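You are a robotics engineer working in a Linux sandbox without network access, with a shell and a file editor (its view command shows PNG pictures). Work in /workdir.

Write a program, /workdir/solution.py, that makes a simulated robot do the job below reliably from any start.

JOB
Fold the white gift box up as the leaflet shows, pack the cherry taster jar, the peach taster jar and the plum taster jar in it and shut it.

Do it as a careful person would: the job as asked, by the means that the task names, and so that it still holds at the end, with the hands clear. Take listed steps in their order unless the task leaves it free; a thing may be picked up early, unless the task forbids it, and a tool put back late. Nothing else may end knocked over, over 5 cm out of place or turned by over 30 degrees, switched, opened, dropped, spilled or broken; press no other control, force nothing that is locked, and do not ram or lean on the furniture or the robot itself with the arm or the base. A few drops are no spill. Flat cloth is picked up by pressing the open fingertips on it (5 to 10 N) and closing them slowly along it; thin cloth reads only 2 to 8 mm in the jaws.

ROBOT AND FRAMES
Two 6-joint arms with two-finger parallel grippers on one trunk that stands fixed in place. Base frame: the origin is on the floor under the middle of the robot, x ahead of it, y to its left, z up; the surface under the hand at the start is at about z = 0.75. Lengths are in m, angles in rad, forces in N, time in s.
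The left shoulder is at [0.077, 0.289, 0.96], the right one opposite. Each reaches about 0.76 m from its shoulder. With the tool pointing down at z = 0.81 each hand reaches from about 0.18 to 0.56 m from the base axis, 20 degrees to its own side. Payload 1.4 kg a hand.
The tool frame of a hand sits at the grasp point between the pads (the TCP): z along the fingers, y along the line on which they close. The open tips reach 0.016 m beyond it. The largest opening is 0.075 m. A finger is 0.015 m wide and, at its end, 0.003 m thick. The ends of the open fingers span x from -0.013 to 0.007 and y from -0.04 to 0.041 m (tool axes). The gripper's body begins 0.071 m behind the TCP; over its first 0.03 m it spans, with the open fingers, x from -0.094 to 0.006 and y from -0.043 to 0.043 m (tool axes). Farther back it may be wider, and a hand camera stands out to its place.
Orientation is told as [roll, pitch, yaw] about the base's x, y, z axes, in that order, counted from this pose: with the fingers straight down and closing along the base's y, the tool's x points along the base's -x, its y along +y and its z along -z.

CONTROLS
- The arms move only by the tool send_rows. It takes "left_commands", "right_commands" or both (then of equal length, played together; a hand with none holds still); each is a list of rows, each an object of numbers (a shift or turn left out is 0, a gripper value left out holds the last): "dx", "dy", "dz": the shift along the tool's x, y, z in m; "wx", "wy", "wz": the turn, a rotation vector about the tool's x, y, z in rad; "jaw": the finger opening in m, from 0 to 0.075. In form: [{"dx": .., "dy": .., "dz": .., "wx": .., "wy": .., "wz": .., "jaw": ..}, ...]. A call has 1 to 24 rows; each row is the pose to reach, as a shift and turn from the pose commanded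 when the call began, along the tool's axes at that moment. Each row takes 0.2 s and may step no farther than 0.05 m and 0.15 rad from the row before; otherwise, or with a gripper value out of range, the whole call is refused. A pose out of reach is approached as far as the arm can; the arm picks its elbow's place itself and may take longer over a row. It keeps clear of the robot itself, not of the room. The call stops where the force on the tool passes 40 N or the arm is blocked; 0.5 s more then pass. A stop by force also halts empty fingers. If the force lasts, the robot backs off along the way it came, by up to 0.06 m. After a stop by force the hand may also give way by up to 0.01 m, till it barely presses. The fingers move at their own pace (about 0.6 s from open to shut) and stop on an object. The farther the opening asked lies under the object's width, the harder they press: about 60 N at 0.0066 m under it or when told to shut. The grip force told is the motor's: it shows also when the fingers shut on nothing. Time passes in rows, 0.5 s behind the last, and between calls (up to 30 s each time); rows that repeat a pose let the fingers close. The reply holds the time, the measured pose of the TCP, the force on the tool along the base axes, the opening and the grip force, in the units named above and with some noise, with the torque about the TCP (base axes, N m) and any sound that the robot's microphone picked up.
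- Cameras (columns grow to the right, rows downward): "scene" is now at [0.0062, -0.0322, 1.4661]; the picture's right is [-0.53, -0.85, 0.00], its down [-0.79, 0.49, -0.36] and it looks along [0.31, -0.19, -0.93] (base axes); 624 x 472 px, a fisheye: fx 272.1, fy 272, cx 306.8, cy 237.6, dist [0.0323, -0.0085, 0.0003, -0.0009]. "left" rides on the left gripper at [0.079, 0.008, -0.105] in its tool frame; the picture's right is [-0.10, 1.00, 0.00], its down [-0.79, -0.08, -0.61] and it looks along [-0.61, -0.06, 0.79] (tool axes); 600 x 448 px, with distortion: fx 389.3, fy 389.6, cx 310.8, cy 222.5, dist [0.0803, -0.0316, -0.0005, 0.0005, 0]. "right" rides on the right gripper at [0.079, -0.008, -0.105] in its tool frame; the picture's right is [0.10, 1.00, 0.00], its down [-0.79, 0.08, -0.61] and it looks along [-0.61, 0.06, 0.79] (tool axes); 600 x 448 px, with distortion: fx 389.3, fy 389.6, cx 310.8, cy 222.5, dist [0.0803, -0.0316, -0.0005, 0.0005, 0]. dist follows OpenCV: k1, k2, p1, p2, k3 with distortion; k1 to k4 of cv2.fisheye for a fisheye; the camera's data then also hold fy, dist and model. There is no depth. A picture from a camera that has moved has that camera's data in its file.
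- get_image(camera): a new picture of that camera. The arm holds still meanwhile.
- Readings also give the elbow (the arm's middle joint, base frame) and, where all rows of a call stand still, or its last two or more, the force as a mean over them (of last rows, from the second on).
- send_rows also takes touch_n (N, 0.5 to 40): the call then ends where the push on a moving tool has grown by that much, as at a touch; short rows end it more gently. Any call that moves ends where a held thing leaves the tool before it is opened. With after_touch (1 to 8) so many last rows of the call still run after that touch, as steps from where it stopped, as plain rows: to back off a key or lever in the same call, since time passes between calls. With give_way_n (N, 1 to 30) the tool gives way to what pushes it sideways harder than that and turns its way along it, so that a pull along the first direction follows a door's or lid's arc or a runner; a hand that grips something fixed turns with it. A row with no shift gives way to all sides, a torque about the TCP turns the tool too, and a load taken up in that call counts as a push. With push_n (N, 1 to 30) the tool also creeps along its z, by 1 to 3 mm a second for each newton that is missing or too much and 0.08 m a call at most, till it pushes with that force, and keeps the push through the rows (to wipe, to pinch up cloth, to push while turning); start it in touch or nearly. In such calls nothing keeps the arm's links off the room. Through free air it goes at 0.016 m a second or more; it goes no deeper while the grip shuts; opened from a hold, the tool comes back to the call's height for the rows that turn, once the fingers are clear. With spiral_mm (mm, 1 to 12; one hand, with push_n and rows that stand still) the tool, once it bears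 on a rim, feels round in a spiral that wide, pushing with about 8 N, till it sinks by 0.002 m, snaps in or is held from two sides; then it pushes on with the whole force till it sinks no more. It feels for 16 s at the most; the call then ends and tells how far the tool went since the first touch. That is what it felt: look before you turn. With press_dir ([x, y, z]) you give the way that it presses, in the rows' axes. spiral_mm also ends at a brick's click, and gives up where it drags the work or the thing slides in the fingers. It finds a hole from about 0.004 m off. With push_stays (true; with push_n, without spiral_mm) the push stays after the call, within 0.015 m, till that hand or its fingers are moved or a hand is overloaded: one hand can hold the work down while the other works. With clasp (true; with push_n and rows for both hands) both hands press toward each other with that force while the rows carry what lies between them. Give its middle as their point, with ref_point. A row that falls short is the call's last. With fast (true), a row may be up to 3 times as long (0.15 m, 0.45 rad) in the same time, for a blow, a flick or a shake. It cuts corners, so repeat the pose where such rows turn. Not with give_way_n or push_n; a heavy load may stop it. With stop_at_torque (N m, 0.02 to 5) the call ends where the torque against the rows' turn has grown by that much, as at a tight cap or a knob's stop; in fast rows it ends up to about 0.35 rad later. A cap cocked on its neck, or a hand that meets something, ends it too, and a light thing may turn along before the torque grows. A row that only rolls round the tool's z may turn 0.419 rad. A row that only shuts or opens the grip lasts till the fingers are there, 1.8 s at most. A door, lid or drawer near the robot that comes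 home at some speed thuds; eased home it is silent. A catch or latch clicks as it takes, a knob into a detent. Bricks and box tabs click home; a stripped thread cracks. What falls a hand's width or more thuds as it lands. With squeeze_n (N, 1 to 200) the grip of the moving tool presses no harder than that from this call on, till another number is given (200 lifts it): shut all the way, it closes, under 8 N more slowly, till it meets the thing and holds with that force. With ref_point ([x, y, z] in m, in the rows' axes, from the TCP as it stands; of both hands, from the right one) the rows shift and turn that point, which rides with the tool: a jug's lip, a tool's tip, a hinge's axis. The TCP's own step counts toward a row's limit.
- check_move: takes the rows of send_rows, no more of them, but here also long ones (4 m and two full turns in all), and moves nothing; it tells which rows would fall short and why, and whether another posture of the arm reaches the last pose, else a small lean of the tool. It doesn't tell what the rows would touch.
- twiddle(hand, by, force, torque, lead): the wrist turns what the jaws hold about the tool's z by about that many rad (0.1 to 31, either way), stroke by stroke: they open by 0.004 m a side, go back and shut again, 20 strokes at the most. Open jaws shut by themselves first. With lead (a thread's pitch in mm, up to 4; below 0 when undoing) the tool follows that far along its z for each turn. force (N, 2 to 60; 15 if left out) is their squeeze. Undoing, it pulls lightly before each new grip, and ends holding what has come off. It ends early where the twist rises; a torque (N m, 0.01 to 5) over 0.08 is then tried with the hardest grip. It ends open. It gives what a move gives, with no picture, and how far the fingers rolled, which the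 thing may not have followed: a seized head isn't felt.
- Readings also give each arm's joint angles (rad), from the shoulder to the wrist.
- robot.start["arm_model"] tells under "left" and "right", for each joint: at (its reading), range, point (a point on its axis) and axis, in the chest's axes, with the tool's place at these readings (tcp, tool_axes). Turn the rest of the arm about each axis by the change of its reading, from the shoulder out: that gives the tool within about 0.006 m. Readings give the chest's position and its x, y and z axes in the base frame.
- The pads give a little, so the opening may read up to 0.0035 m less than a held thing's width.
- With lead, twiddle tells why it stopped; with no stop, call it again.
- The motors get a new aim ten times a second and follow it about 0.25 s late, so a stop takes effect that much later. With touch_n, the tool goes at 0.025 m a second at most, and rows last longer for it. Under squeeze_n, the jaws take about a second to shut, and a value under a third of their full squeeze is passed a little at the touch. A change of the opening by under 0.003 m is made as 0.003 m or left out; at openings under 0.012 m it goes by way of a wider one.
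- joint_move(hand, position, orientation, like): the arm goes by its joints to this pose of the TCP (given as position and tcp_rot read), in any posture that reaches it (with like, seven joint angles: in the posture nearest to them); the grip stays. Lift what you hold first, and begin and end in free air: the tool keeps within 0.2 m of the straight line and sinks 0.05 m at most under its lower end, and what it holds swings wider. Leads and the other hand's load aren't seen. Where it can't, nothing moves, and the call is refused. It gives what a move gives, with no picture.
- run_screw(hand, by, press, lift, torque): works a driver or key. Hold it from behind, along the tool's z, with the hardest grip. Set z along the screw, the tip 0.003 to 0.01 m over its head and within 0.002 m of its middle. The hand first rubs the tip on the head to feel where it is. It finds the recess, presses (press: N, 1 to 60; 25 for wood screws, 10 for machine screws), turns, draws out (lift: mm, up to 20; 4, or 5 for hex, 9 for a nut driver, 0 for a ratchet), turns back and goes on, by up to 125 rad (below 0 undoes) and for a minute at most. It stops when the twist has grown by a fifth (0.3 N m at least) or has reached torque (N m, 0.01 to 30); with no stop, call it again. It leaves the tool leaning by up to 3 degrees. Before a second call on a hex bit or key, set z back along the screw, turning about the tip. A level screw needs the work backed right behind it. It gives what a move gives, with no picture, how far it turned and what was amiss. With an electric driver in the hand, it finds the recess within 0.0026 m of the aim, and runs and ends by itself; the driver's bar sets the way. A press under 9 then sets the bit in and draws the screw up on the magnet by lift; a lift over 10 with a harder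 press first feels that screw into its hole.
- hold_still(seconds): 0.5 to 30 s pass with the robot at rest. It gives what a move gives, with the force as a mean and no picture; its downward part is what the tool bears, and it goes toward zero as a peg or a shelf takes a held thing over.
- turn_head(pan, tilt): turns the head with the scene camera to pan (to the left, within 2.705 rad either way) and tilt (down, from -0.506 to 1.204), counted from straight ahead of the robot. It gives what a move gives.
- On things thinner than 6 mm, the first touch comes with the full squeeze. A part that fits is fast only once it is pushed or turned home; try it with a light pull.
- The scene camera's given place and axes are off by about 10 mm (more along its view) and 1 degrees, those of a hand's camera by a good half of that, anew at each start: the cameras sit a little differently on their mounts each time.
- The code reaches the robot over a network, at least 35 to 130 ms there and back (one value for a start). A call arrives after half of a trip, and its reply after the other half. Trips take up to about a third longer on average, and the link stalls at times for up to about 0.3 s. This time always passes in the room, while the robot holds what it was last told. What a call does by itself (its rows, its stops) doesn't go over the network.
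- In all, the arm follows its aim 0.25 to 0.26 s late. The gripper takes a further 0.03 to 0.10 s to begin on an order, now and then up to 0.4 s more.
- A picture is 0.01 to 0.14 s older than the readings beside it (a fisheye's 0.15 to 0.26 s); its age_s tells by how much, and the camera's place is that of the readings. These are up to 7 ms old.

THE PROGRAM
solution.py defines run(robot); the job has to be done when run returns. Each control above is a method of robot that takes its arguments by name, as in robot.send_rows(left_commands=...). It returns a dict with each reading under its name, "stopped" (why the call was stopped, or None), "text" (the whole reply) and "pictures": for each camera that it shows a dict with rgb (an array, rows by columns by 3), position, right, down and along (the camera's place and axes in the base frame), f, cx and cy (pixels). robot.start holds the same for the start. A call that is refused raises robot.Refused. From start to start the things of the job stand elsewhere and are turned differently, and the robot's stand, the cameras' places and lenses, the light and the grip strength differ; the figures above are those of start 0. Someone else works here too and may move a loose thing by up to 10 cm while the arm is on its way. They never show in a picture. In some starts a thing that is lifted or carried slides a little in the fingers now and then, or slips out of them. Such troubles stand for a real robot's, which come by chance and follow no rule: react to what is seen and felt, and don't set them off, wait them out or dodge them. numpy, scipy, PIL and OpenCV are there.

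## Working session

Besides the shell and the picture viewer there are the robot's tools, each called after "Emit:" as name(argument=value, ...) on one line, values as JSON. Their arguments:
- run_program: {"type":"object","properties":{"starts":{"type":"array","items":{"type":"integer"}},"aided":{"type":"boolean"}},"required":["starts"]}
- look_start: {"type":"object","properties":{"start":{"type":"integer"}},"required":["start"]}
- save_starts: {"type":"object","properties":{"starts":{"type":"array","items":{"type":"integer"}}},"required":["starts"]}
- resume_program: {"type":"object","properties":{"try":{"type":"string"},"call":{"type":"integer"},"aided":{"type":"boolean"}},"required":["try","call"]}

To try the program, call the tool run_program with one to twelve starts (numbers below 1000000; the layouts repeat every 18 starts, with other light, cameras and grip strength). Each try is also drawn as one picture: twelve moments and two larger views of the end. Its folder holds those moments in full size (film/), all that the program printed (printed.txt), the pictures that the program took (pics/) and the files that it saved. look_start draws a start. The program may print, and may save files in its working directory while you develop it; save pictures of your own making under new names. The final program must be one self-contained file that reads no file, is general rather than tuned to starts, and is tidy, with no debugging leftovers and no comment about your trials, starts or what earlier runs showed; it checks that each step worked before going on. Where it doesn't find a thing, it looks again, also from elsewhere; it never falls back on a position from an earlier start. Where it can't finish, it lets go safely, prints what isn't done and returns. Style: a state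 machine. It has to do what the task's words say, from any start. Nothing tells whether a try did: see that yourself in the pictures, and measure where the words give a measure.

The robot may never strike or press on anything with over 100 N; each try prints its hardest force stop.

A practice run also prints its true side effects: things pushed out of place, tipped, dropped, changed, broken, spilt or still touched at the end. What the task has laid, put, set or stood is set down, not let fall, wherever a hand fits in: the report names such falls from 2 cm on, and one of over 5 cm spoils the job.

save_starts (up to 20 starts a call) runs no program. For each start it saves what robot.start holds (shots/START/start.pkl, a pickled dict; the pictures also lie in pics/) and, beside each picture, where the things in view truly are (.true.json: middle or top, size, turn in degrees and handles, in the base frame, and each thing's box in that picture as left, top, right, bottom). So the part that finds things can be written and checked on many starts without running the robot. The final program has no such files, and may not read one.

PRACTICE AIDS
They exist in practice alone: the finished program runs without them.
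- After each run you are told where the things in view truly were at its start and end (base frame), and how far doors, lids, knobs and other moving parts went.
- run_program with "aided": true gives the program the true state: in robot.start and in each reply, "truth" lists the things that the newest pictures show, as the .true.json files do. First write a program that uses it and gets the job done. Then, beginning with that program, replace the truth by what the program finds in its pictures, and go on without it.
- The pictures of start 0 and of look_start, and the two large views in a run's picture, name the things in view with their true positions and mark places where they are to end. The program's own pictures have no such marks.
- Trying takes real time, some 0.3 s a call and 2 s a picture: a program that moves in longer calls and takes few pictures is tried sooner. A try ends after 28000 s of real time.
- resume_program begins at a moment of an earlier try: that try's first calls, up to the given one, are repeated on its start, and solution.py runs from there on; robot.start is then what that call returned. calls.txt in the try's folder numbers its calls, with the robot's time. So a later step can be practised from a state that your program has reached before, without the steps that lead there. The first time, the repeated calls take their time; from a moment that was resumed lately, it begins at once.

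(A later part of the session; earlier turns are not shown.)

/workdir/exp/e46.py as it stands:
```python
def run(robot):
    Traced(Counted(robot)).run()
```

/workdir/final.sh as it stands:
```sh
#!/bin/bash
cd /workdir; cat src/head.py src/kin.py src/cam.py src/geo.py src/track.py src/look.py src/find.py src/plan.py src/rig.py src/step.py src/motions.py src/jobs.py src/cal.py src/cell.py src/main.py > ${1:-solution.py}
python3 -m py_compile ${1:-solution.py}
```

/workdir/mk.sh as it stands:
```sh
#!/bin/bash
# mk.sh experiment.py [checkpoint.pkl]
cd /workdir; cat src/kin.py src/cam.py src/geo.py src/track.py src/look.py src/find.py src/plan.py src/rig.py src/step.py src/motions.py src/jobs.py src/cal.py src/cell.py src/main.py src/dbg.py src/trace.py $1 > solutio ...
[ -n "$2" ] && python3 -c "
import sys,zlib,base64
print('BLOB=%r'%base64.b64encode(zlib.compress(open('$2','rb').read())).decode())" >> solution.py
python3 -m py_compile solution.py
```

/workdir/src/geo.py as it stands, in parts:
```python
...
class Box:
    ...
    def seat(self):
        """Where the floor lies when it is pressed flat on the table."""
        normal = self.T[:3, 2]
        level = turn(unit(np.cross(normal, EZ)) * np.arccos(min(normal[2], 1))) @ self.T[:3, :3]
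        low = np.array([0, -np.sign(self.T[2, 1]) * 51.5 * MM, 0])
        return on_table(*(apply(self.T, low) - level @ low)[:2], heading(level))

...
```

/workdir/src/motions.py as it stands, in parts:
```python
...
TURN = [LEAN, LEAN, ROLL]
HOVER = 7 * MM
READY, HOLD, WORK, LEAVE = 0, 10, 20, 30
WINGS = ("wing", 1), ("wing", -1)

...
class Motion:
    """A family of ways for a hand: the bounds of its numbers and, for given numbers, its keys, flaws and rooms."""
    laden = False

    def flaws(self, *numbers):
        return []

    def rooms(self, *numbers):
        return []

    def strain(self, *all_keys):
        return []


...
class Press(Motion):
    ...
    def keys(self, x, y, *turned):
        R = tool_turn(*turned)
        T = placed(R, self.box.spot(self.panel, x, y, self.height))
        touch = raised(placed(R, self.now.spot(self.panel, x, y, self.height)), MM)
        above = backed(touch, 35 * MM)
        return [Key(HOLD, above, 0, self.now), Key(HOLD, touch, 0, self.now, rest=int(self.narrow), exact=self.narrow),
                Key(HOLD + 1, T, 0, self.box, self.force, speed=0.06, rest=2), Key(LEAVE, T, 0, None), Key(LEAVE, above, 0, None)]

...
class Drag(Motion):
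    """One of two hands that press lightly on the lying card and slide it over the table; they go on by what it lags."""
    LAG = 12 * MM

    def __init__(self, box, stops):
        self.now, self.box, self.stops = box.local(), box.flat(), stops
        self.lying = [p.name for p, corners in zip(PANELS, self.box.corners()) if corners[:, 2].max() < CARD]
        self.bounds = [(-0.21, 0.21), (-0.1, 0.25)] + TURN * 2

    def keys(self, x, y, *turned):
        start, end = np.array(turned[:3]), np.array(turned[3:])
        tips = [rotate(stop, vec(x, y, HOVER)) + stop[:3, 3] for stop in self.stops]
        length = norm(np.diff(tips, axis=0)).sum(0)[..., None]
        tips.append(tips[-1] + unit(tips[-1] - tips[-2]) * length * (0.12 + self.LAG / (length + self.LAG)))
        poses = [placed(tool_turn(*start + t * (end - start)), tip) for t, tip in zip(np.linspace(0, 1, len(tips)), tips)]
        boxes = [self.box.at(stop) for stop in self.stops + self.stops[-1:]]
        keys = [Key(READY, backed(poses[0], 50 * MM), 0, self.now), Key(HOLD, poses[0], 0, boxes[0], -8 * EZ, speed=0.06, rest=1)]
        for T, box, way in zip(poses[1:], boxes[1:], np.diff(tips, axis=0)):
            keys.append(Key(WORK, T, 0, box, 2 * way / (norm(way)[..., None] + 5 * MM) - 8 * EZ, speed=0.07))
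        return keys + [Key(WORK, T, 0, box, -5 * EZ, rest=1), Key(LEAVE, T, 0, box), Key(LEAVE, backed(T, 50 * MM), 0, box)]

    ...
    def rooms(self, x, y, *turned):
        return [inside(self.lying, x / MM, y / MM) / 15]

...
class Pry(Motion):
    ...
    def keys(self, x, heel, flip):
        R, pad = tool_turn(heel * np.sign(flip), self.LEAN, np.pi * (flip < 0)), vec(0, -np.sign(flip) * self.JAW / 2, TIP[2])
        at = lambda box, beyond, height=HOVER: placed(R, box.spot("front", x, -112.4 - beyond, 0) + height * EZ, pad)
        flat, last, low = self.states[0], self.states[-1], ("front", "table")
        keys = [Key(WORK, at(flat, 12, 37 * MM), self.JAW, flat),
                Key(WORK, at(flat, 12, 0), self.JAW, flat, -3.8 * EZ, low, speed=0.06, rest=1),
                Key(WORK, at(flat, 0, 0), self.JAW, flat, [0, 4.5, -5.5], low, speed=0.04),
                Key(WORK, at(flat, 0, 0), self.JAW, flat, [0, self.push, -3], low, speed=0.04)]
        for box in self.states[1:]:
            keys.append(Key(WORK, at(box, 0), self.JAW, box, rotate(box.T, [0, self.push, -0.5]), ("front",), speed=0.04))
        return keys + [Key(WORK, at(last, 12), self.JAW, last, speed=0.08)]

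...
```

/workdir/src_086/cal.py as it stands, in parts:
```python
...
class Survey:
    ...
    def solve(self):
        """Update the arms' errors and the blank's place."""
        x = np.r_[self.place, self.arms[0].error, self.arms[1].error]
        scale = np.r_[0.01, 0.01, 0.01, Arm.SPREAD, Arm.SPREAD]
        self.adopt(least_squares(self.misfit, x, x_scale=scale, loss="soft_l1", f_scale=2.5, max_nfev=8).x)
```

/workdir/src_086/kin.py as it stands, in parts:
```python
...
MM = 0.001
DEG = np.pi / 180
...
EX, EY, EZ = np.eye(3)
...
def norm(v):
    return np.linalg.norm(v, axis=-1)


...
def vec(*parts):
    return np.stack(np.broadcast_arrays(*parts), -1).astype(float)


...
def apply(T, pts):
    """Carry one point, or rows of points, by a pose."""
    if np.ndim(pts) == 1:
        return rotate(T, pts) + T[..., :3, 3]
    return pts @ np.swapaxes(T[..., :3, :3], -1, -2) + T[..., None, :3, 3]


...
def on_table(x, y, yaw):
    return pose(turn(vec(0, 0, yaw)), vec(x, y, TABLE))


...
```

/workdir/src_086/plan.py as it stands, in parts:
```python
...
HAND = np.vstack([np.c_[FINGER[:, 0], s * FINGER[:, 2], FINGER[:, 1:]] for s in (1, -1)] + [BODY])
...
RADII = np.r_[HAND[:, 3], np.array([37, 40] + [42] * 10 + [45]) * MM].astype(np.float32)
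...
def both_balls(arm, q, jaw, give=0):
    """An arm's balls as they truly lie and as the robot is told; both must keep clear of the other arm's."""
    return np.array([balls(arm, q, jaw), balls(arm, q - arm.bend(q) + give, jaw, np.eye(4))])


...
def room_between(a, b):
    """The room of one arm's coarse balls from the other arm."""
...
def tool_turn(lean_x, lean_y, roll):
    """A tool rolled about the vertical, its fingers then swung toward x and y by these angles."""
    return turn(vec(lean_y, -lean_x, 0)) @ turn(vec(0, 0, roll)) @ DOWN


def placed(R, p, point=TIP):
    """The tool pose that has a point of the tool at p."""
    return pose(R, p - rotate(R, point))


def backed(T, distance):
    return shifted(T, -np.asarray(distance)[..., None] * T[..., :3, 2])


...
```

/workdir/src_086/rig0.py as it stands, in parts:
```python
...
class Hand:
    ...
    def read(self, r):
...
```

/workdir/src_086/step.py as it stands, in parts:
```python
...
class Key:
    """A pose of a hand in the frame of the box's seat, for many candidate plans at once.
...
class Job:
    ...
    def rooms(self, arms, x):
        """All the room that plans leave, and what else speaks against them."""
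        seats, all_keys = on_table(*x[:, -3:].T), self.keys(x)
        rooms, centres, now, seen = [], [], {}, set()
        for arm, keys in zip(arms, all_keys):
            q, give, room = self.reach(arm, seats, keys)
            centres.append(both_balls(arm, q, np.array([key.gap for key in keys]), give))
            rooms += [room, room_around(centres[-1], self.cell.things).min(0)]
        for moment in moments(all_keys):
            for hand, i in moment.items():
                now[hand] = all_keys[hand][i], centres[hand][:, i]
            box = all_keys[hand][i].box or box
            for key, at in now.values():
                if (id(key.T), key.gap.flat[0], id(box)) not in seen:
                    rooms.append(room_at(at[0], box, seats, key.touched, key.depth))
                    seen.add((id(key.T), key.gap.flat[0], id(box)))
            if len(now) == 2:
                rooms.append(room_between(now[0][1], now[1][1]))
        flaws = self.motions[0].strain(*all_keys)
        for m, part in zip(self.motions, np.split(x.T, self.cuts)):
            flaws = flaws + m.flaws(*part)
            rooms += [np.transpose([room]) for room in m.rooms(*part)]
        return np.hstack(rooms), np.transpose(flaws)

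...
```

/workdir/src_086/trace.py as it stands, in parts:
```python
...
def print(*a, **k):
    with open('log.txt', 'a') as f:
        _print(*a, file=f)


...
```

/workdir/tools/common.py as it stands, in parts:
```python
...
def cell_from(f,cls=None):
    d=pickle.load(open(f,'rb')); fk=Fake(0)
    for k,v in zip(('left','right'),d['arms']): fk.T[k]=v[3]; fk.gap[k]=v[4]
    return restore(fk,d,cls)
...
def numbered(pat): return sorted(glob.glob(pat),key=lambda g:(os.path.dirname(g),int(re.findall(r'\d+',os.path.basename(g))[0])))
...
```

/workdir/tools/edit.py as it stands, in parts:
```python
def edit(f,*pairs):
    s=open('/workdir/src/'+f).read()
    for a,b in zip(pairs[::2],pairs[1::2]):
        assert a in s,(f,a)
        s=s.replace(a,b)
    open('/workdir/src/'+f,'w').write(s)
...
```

```bash
cd /workdir; cat > tools/draggap.py <<'EOF'
exec(open('/workdir/tools/common.py').read())
import re
def gaps(c,arms,js):
    out=[]
    for k in (0,1):
        A,B=[both_balls(a,j[None],0.)[k,0] for a,j in zip(arms,js)]
        g=norm(A[:,None]-B)-RADII[:,None]-RADII; i,j=np.unravel_index(g.argmin(),g.shape)
        out.append('%d(%d,%d)'%(1000*g.min(),i-len(HAND),j-len(HAND)))
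    return out
for f in sorted(glob.glob('/workdir/runs/%s*/log.txt'%sys.argv[1])):
    L=open(f).read().split('\n'); d=os.path.dirname(f); c=cell_from(numbered(d+'/cp*.pkl')[0]); res=[]
    for n,l in enumerate(L):
        if 'do Drag' in l:
            w=l.split(); x=np.array([float(v) for v in w[4:]]); arms=c.arms if w[3]=='l' else c.arms[::-1]; seat=on_table(*x[-3:])
            rest=[]
            for m in L[n+1:]:
                if '--' in m: break
                rest.append(m)
            rest='\n'.join(rest); e=re.findall(r'\((\d+) (-?\d+) y(-?\d+) t',rest)[-1]; end=on_table(float(e[0])/1000,float(e[1])/1000,float(e[2])*DEG)
            g=[]
            for S,o in ((seat,2),(end,5)):
                js=[a.solve(placed(seat[:3,:3]@tool_turn(*p[o:o+3]),apply(S,vec(p[0],p[1],0.005))))[0] for a,p in zip(arms,(x[:8],x[8:16]))]
                g.append(gaps(c,arms,js)[0])
            tag=''.join(t for t,s in (('STOP','40 N'),('MEET','would meet'),('LEANT','leant'),('BLOCK','blocked')) if s in rest)
            res.append('%s:%s>%s%s'%(w[0],g[0],g[1],tag))
    print(d[-3:],' '.join(res))
EOF
python3 tools/draggap.py 086; python3 tools/draggap.py 083;  python3 tools/draggap.py 080
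```

```text
147 152:65(2,7)>58(0,-5) 250:58(-5,0)>60(0,0) 285:33(1,0)>48(0,1)
152 150:57(4,0)>69(4,0) 185:54(7,0)>104(3,0) 225:69(0,3)>55(0,-5) 325:28(-1,-15)>17(-1,-13)
153 168:59(0,8)>115(0,-1) 198:44(8,2)>58(-1,0) 230:61(0,-1)>83(-1,-1) 262:81(-1,-1)>86(-1,-1) 393:38(0,4)>101(0,3) 428:38(2,7)>38(0,-1)STOPMEET 472:60(2,8)>88(0,3) 511:35(-1,0)>45(-1,0)
154 145:70(-1,-1)>88(-1,-1) 180:86(-15,-1)>76(3,0) 210:47(0,-1)>69(0,-1) 305:27(2,8)>46(0,-1) 332:24(-15,-1)>-5(2,7)MEETLEANT 363:35(2,5)>20(2,5)MEET
155 162:128(0,3)>177(0,1) 189:67(3,0)>55(-5,0) 290:44(8,2)>89(4,0)STOP 373:22(3,0)>25(4,0) 398:63(8,0)>105(8,0)
157 170:34(0,-5)>51(0,1) 207:78(-1,0)>81(1,0) 238:132(2,0)>182(-15,-15) 334:23(0,-1)>42(0,-1)
158 154:30(0,0)>81(-5,0) 183:128(0,1)>126(0,-1) 380:41(0,-1)>61(0,-1)
160 147:14(8,2)>111(7,0) 178:47(0,-1)>46(0,0) 276:24(0,0)>81(-13,-1) 311:84(-9,-1)>92(-1,-1) 345:157(-12,-1)>181(-1,-1) 378:182(-1,0)>199(-1,0)
111 157:62(2,7)>55(0,-5) 280:37(2,4)>40(0,2)
126 161:61(-5,0)>54(-1,0) 262:32(-1,0)>86(3,0) 295:49(-1,-1)>79(-1,-9) 337:38(-1,-15)>34(-1,-13)
129 156:108(7,0)>149(-15,0) 263:106(3,0)>69(7,2)
139 159:63(-1,-1)>118(-1,-1) 197:74(9,-1)>56(8,-1) 238:74(-13,-7)>64(-1,12) 273:42(-13,-15)>55(-13,-15) 313:140(-9,-42)>70(12,-1) 363:89(0,10)>63(0,2) 395:155(-1,12)>173(-1,12) 430:127(-13,12)>114(0,11)
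t67 166:91(0,8)>96(0,8) 207:111(8,0)>143(3,0) 247:104(0,2)>127(-7,-15) 286:91(0,-5)>64(0,1) 442:72(2,8)>72(0,-1)
t69 179:179(-9,-1)>108(0,-1) 216:83(0,3)>60(0,-5) 252:95(0,3)>88(0,-5) 288:88(0,-5)>73(0,-5) 425:17(4,2)>11(4,0) 463:45(0,-1)>38(0,-1)
t70 170:64(0,-5)>46(0,0) 208:65(0,-1)>100(0,-1) 241:61(0,9)>92(0,-1) 338:23(-1,0)>37(-5,0)
t71 175:81(0,9)>168(0,-15) 211:63(0,-5)>44(-15,-15) 252:58(0,7)>154(0,-15) 288:88(1,0)>86(1,0) 387:34(0,-1)>30(0,-1)
```

```bash
cd /workdir; W=200 python3 tools/log.py 086 155 730 770 -v | grep -v "\-\- " | cut -c1-170; W=200 python3 tools/log.py 086 153 850 926 -v | grep -v "\-\- " | cut -c1-170;  W=200 python3 tools/log.py 086 152 1595 1700 -v | grep -v "\-\- " | cut -c1-190
```

```text
737 L.80 F=86 B=68 rfe=89 rbe=80 lfe=-19 lbe=-8 (.337 .175 y-106) E8,3 
737 P fold left front ear in: r 13 .77 cpu 3
746 do Press+Stroke r 63 -21 -.04 .01 2.40 11 .41 .44 -3.07 .62 -.11 -3.60 .34 .17 -1.84
747    . r 65,-21,9 F 0,0,0 g0 ft0/0 | F=87 B=67 lfe=-18 rfe=90 rbe=80 (329 172 y-106 t0)
748 TEXT n321 stopped in row 3 (right hand): force on tool passed its limit at 40 N (the readings are from after stop); commanded pose is now measured one F [-.7, -.4, -.
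748    . r 68,-21,3 F 0,0,0 g0 ft0/1 | F=87 B=67 lfe=-18 rfe=90 rbe=80 (329 172 y-106 t0)
751    . r 70,-21,68 F 0,0,1 g0 ft0/9 | F=87 B=67 lfe=-18 rfe=90 rbe=80 (329 172 y-106 t0)
fold: a move was stopped: stopped in row 3 (right hand): force on tool passed its limit at 40 N (the readings are from after stop); commanded pose is now measured one
759 L.88 F=74 lfe=8 (.336 .175 y-106) E7,3 F-13 lfe+26
766 L.76 F=87 lfe=-18 (.338 .174 y-106) E9,2 
766 P fold left front ear in: r 13 .78 cpu 4
857 do Press+Stroke r 21 -28 -.01 -.01 1.99 13 -.15 .51 3.29 .83 .04 2.20 .38 .10 -1.83
858    . r 20,-28,12 F 0,0,-1 g0 ft0/1 | F=86 B=66 lfe=-43 lbe=-8 rfe=91 rbe=83 (379 93 y-106 t0)
861    . r 25,-28,0 F 0,0,-18 g0 ft0/17 | F=86 B=66 lfe=-43 lbe=-8 rfe=91 rbe=83 (379 93 y-106 t0)
871    . l -54,-40,22 F 1,-1,0 g0 ft3/17 | F=82 B=66 lfe=170 lbe=-8 rfe=91 rbe=83 (379 93 y-106 t0)
872    . l -54,-40,22 F 0,-1,1 g0 ft1/18 | F=82 B=66 lfe=171 lbe=-8 rfe=91 rbe=83 (379 93 y-106 t0)
873    . l -56,-27,51 F -1,-1,1 g0 ft1/17 | F=82 B=66 lfe=143 lbe=-8 rfe=91 rbe=83 (379 93 y-106 t0)
874    . l -56,-29,85 F -1,0,1 g0 ft2/17 | F=82 B=66 lfe=92 lbe=-8 rfe=91 rbe=83 (379 93 y-106 t0)
876    . r 22,-29,40 F 0,0,2 g0 ft0/3 | F=82 B=66 lfe=92 lbe=-8 rfe=91 rbe=83 (379 93 y-106 t0)
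876 L.85 F=83 B=66 L=6 rfe=91 rbe=82 lbe=-8 (.380 .106 y-105) E1,13 lfe-88
886 L.87 lfe=87 (.379 .102 y-105) E0,9 
893 L.89  (.379 .104 y-105) E0,11 lfe-93
893 P fold left front ear in: r 5 .90 cpu 3
902 do Press+Stroke r 21 -24 .12 .05 1.31 11 .84 .39 2.10 .85 .05 2.15 .38 .10 -1.83
903    . r 19,-25,12 F 0,0,-1 g0 ft1/8 | F=82 B=66 lfe=92 lbe=-8 rfe=91 rbe=83 (379 93 y-106 t0)
906    . r 23,-26,0 F 0,0,-18 g0 ft0/18 | F=82 B=66 lfe=92 lbe=-8 rfe=91 rbe=83 (379 93 y-106 t0)
911    . l -53,-39,22 F 1,-1,0 g0 ft6/17 | F=82 B=66 lfe=170 lbe=-8 rfe=91 rbe=83 (379 93 y-106 t0)
913    . l -53,-40,22 F 1,-1,-1 g0 ft0/18 | F=82 B=66 lfe=172 lbe=-8 rfe=91 rbe=83 (379 93 y-106 t0)
914    . l -57,-29,48 F -1,-1,1 g0 ft0/18 | F=82 B=66 lfe=151 lbe=-8 rfe=91 rbe=83 (379 93 y-106 t0)
915    . l -57,-30,84 F 0,0,0 g0 ft1/18 | F=82 B=66 lfe=98 lbe=-8 rfe=91 rbe=83 (379 93 y-106 t0)
917    . r 19,-26,39 F 0,0,2 g0 ft0/12 | F=82 B=66 lfe=97 lbe=-8 rfe=91 rbe=83 (379 93 y-106 t0)
917 L.91 L=6 lfe=76 (.380 .106 y-105) E1,13 lfe-21
926 L.92 lfe=97 (.380 .103 y-105) E1,10 
926 P fold left back ear in: r 16 .61 cpu 7 -> (.34 .09 -88)
1601 L.77 F=89 B=89 L=7 TK=69 rfe=90 rbe=89 rW=95 rO=90 rT=86 rI=94 lfe=90 lbe=90 lW=99 lO=90 lT=86 lI=94 (.388 .078 y-125) E3,-4 
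1601 P shut lid: r 1 1.55 cpu 1
1610 do Shut r 2.35 -.32 -.17 -.80 .39 .08 -2.17
1612    . r 3,38,184 F 0,0,-1 g66 ft2/9 | F=90 B=90 L=5 TK=68 lT=85 lI=94 lW=98 rO=90 rT=91 rI=88 rW=94 (385 82 y-125 t0)
1613    . r 4,23,152 F 0,0,-2 g66 ft1/8 | F=90 B=90 L=12 TK=97 lT=85 lI=94 lW=98 rO=90 rT=91 rI=88 rW=94 (385 82 y-125 t0)
1615    . r 4,12,138 F 0,0,-4 g52 ft1/2 | F=90 B=91 L=16 TK=109 lT=85 lW=98 rfe=89 rO=90 rT=91 rI=88 rW=94 (385 82 y-125 t0)
1617    . r 4,6,128 F -1,0,-6 g39 ft0/5 | F=90 B=91 L=20 TK=116 lT=85 lW=98 rfe=89 rO=90 rT=91 rI=88 rW=94 (385 82 y-125 t0)
1619    . r 4,-21,98 F -1,1,-6 g39 ft2/7 | F=90 B=91 L=50 TK=114 lT=85 lW=98 rfe=89 rO=90 rT=91 rI=88 rW=94 (385 82 y-125 t0)
1620    . r 4,-29,81 F -1,2,-4 g39 ft0/4 | F=90 B=91 L=65 TK=108 lT=85 lW=98 rfe=89 rO=90 rT=91 rI=88 rW=94 (385 82 y-125 t0)
1623    . r 5,-33,68 F 0,-1,-2 g58 ft1/12 | F=90 B=91 L=86 TK=94 lT=85 lW=98 rfe=89 rO=90 rT=91 rI=88 rW=93 (389 79 y-123 t0)
1640    . r 6,-36,57 F -1,-1,-10 g62 ft1/10 | F=89 B=91 L=92 TK=88 lT=85 lW=98 rfe=89 rO=90 rT=91 rI=88 rW=93 (389 79 y-123 t0)
1641    . r 6,-38,62 F 0,-1,2 g61 ft1/2 | F=89 B=91 L=92 TK=88 lT=85 lW=98 rfe=89 rO=90 rT=91 rI=88 rW=93 (389 79 y-123 t0)
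1643    . r 3,-38,122 F 0,0,1 g61 ft1/3 | F=89 B=91 L=92 TK=88 lT=85 lW=98 rfe=89 rO=90 rT=91 rI=88 rW=93 (389 79 y-123 t0)
1643 L.80 L=82 TK=87 rW=71 lW=89 (.392 .076 y-123) E3,-3 L-9 rW-22 lW-8
1646 L.82 rW=104 lW=60 (.395 .075 y-123) E6,-4 L-8 rW+10 lW-37
1646 P shut lid: l 0 4.37 cpu 0
1657 do Shut l -.00 .00 .00 .18 .40 .08 -2.15
1659    . l 1,-38,82 F -1,0,-2 g59 ft1/1 | F=89 B=91 L=92 TK=88 lO=90 lT=85 lI=94 rfe=89 rO=90 rT=91 rI=88 rW=93
1660    . l 2,-50,59 F 0,0,-2 g58 ft4/1 | F=89 B=91 L=92 TK=88 lO=90 lT=85 lI=94 rfe=89 rO=90 rT=91 rI=88 rW=93
1677    . l 2,-51,58 F -1,0,-10 g62 ft8/1 | F=89 B=91 L=92 TK=88 lO=90 lT=85 lI=94 rfe=89 rO=90 rT=91 rI=88 rW=93
1678    . l 0,-46,61 F 0,0,2 g62 ft2/1 | F=89 B=91 L=92 TK=88 lO=90 lT=85 lI=94 rfe=89 rO=90 rT=91 rI=88 rW=93
1680    . l 1,-44,120 F 0,0,1 g62 ft3/1 | F=89 B=91 L=92 TK=88 lO=90 lT=85 lI=94 rfe=89 rO=90 rT=91 rI=88 rW=93
1680 L.87 lW=52 (.393 .076 y-123) E4,-3 L-8 rW+10 lW-45
1689 L.77 L=93 lW=80 (.395 .076 y-123) E5,-2 rW+10 lW-17
The box is folded, packed and shut.
1698 END [] F=89 L=92 TK=88 lfe=89 lO=90 lT=85 lI=94 lW=98 (390 78 y-123 t0) cpu 357grep: warning: stray \ before -
grep: warning: stray \ before -
grep: warning: stray \ before -
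```

```bash
cd /workdir; cat > /tmp/ed.py <<'EOF'
exec(open('/workdir/tools/edit.py').read())
edit('motions.py',
'''    """A family of ways for a hand: the bounds of its numbers and, for given numbers, its keys, flaws and rooms."""
    laden = False
''','''    """A family of ways for a hand: the bounds of its numbers and, for given numbers, its keys, flaws and rooms.

    Its berth is the room that it wants from the other arm on top of the usual.
    """
    laden, berth = False, 0
''',
'''HOVER = 7 * MM
''','''HOVER = 7 * MM
LANDING = 0.035  # m/s, for fingertips that come down on something hard
''',
'''self.box, self.force, speed=0.06, rest=2), Key(LEAVE, T, 0, None), Key(LEAVE, above, 0, None)]''',
'''self.box, self.force, speed=LANDING, rest=2),
                Key(LEAVE, T, 0, None), Key(LEAVE, above, 0, None)]''',
'''    LAG = 12 * MM

    def __init__(self, box, stops):''','''    LAG, berth = 12 * MM, 1.5

    def __init__(self, box, stops):''',
'''        keys = [Key(READY, backed(poses[0], 50 * MM), 0, self.now), Key(HOLD, poses[0], 0, boxes[0], -8 * EZ, speed=0.06, rest=1)]
''','''        keys = [Key(READY, backed(poses[0], 50 * MM), 0, self.now),
                Key(HOLD, poses[0], 0, boxes[0], -8 * EZ, speed=LANDING, rest=1)]
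''',
'''-3.8 * EZ, low, speed=0.06, rest=1)''','''-3.8 * EZ, low, speed=LANDING, rest=1)''')
edit('step.py','''rooms.append(room_between(now[0][1], now[1][1]))''','''rooms.append(room_between(now[0][1], now[1][1]) - self.motions[0].berth)''')
EOF
python3 /tmp/ed.py; sed -n 222,425p src/motions.py | grep -n "speed" ; (OMP_NUM_THREADS=1 timeout 560 python3 tools/ideal.py 8 10 16 > /tmp/i1.txt &  OMP_NUM_THREADS=1 timeout 560 python3 tools/ideal.py 9 11 17 > /tmp/i2.txt; wait); cat /tmp/i1.txt /tmp/i2.txt | grep == | cut -c1-330
```

```text
7:        keys = [Key(stage, backed(T, 65 * MM), self.OPEN, self.now), Key(stage, T, self.OPEN, self.now, speed=0.08, rest=1),
12:            keys.append(Key(stage, T, 0, box, force, **held, torque=torque, speed=0.12, dwell=dwell))
13:        keys += [Key(LEAVE, T, 0, None, **held, speed=0.12)] * self.holds
35:        self.touch = dict(touched=self.flap + list(self.ears), speed=0.06, persist=3)
111:            keys += [Key(WORK, raised(T, 50 * MM), WIDE, self.box), Key(WORK, T, WIDE, self.box, speed=0.08, rest=1, exact=True),
112:                     holding(T, rest=6, squeeze_n=40), holding(raised(T, 50 * MM), speed=0.08)]
118:            keys += [holding(raised(beside, 80 * MM)), holding(raised(beside, 48 * MM), speed=0.08, rest=1, exact=True),
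119:                     holding(raised(beside, 6 * MM), speed=0.04, rest=1, exact=True),
120:                     holding(raised(T, 4 * MM), speed=0.03, rest=1, exact=True),
121:                     holding(T, -2.5 * EZ, speed=0.03, rest=2), Key(WORK, T, held + 10 * MM, self.box, speed=0.03, rest=3),
122:                     Key(WORK, raised(T, 70 * MM), held + 10 * MM, self.box, speed=0.08)]
151:        touch = dict(touched=("lid", self.flap), depth=60 * MM, speed=0.06, squeeze_n=20, persist=3)
193:        touch = dict(touched=("lid", "tuck"), depth=45 * MM, speed=0.06, squeeze_n=25, persist=3)
== 8 261s moves 13 sim 0: >(0.40,0.15,-10)~ >(0.41,0.13,6) B:l0/1.6 F:l3/0.8 >(0.40,0.05,23) B:r3/0.8 F:l3/1.2 >(0.45,0.10,-9) B:l0/1.5 >(0.41,0.20,-88) rfe:l22/0.8 rbe:l24/0.6 >(0.37,0.09,-104) lfe:r16/0.9 >(0.34,0.09,-94) lbe:r21/0.7 rO:r1/1.6 lO:l1/1.5 >(0.37,0.15,-74) rO:l7/0.7 >(0.39,0.07,-85) >(0.37,0.12,40)~ >(0.36,0.13,5
== 10 249s moves 15 sim 0: >(0.38,0.19,-21)~ >(0.41,0.16,8) B:l0/1.6 F:l3/0.8 >(0.39,0.08,30) B:r6/0.7 F:l4/1.1 >(0.46,0.13,-7) B:l0/1.5 >(0.39,0.22,-39)~ >(0.34,0.14,-80) >(0.32,0.06,-70) rfe:l21/0.7 >(0.31,0.09,-78) >(0.31,0.17,-104) rbe:l18/0.7 >(0.37,0.09,-105) lfe:r16/0.9 lbe:r23/0.6 rO:r0/1.2 lO:l1/0.9 >(0.34,0.07,-78) rO:
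== 9 237s moves 15 sim 0: >(0.35,0.20,-47)~ >(0.40,0.17,10) B:l0/1.6 F:l2/0.8 >(0.35,0.20,-49)~ >(0.36,0.24,-107)~ B:l1/1.5 >(0.40,0.12,-150) F:r1/0.8 >(0.50,0.09,-158) B:r1/1.2 >(0.43,0.18,-100) rfe:l20/0.7 >(0.37,0.15,-113) rbe:l17/0.7 lfe:r18/0.8 >(0.34,0.08,-97) lbe:r21/0.8 rO:r0/1.6 lO:l1/1.4 >(0.37,0.12,-77) rO:l8/0.7 >(0.
== 11 203s moves 11 sim 0: >(0.39,0.13,-8)~ B:l12/0.9 F:l14/0.8 >(0.40,0.05,22) B:r1/1.3 F:l4/1.3 >(0.41,0.14,-2) B:l1/0.9 >(0.37,0.13,-62) rfe:l27/0.8 rbe:l31/0.5 >(0.37,0.15,-103) lfe:r19/0.8 !lbe:r39/0.2 rO:l1/0.9 >(0.38,0.11,-88) lO:l0/1.4 rO:l11/0.6 >(0.40,0.03,-85) lO:r12/0.6 >(0.40,0.04,-124) jar:r5/0.8 jar:r6/0.7 jar:r5/
```

```bash
cd /workdir; cat /tmp/i1.txt /tmp/i2.txt | cut -c300-800; grep -n "LANDING\|berth" src/*.py | cut -c1-150; pgrep -fa ideal.py; ls runs | tail -3
```

```text
 >(0.37,0.12,40)~ >(0.36,0.13,59) lO:l8/0.7 jar:r5/0.8 jar:r5/0.8 jar:r9/0.7 rW:r8/0.7 >(0.37,0.08,-66)~ lW:r11/0.8 TK:r4/0.7 TK:l0/1.6 rW:l12/1.3 >(0.38,0.06,-112) lW:r13/1.3 L:r1/1.5

 lO:l1/0.9 >(0.34,0.07,-78) rO:l22/0.5 >(0.36,-0.04,-95) lO:r15/0.7 >(0.37,0.06,-124) jar:r5/0.8 jar:r6/0.7 jar:r5/0.8 >(0.35,0.01,-85) rW:l3/1.0 lW:r6/0.8 >(0.37,0.06,-121) TK:r3/0.6 TK:l1/1.6 rW:l18/0.6 lW:r15/0.8 L:r1/1.6

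>(0.37,0.12,-77) rO:l8/0.7 >(0.39,0.06,-82) !lO:r27/0.3 >(0.40,0.04,-124) jar:r5/0.8 jar:r6/0.7 jar:r3/0.8 >(0.37,0.06,-84) rW:l2/1.1 lW:r7/1.1 >(0.43,0.06,-122) TK:r1/0.9 TK:l1/1.5 >(0.37,0.12,-127) rW:l12/0.8 lW:r19/0.8 L:r1/1.5


) jar:r5/0.8 jar:r6/0.7 jar:r5/0.8 >(0.40,0.03,-90) rW:l2/1.2 lW:r6/1.3 >(0.43,0.02,-94) TK:l1/1.1 TK:l1/1.5 >(0.36,0.12,-126) rW:l13/0.8 lW:r19/0.7 L:r1/1.4
src/motions.py:8:LANDING = 0.035  # m/s, for fingertips that come down on something hard
src/motions.py:20:    Its berth is the room that it wants from the other arm on top of the usual.
src/motions.py:22:    laden, berth = False, 0
src/motions.py:53:                Key(HOLD + 1, T, 0, self.box, self.force, speed=LANDING, rest=2),
src/motions.py:67:    LAG, berth = 12 * MM, 1.5
src/motions.py:82:                Key(HOLD, poses[0], 0, boxes[0], -8 * EZ, speed=LANDING, rest=1)]
src/motions.py:110:                Key(WORK, at(flat, 12, 0), self.JAW, flat, -3.8 * EZ, low, speed=LANDING, rest=1),
src/step.py:81:                rooms.append(room_between(now[0][1], now[1][1]) - self.motions[0].berth)
086_start158
086_start160
087_start158
```

```bash
cd /workdir; grep -c NOMOVE /tmp/i1.txt /tmp/i2.txt; grep -c "folded, packed" /tmp/i1.txt /tmp/i2.txt; ./mk.sh exp/e46.py; cp -r src src_088
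```

```text
/tmp/i1.txt:0
/tmp/i2.txt:0
/tmp/i1.txt:2
/tmp/i2.txt:2
```

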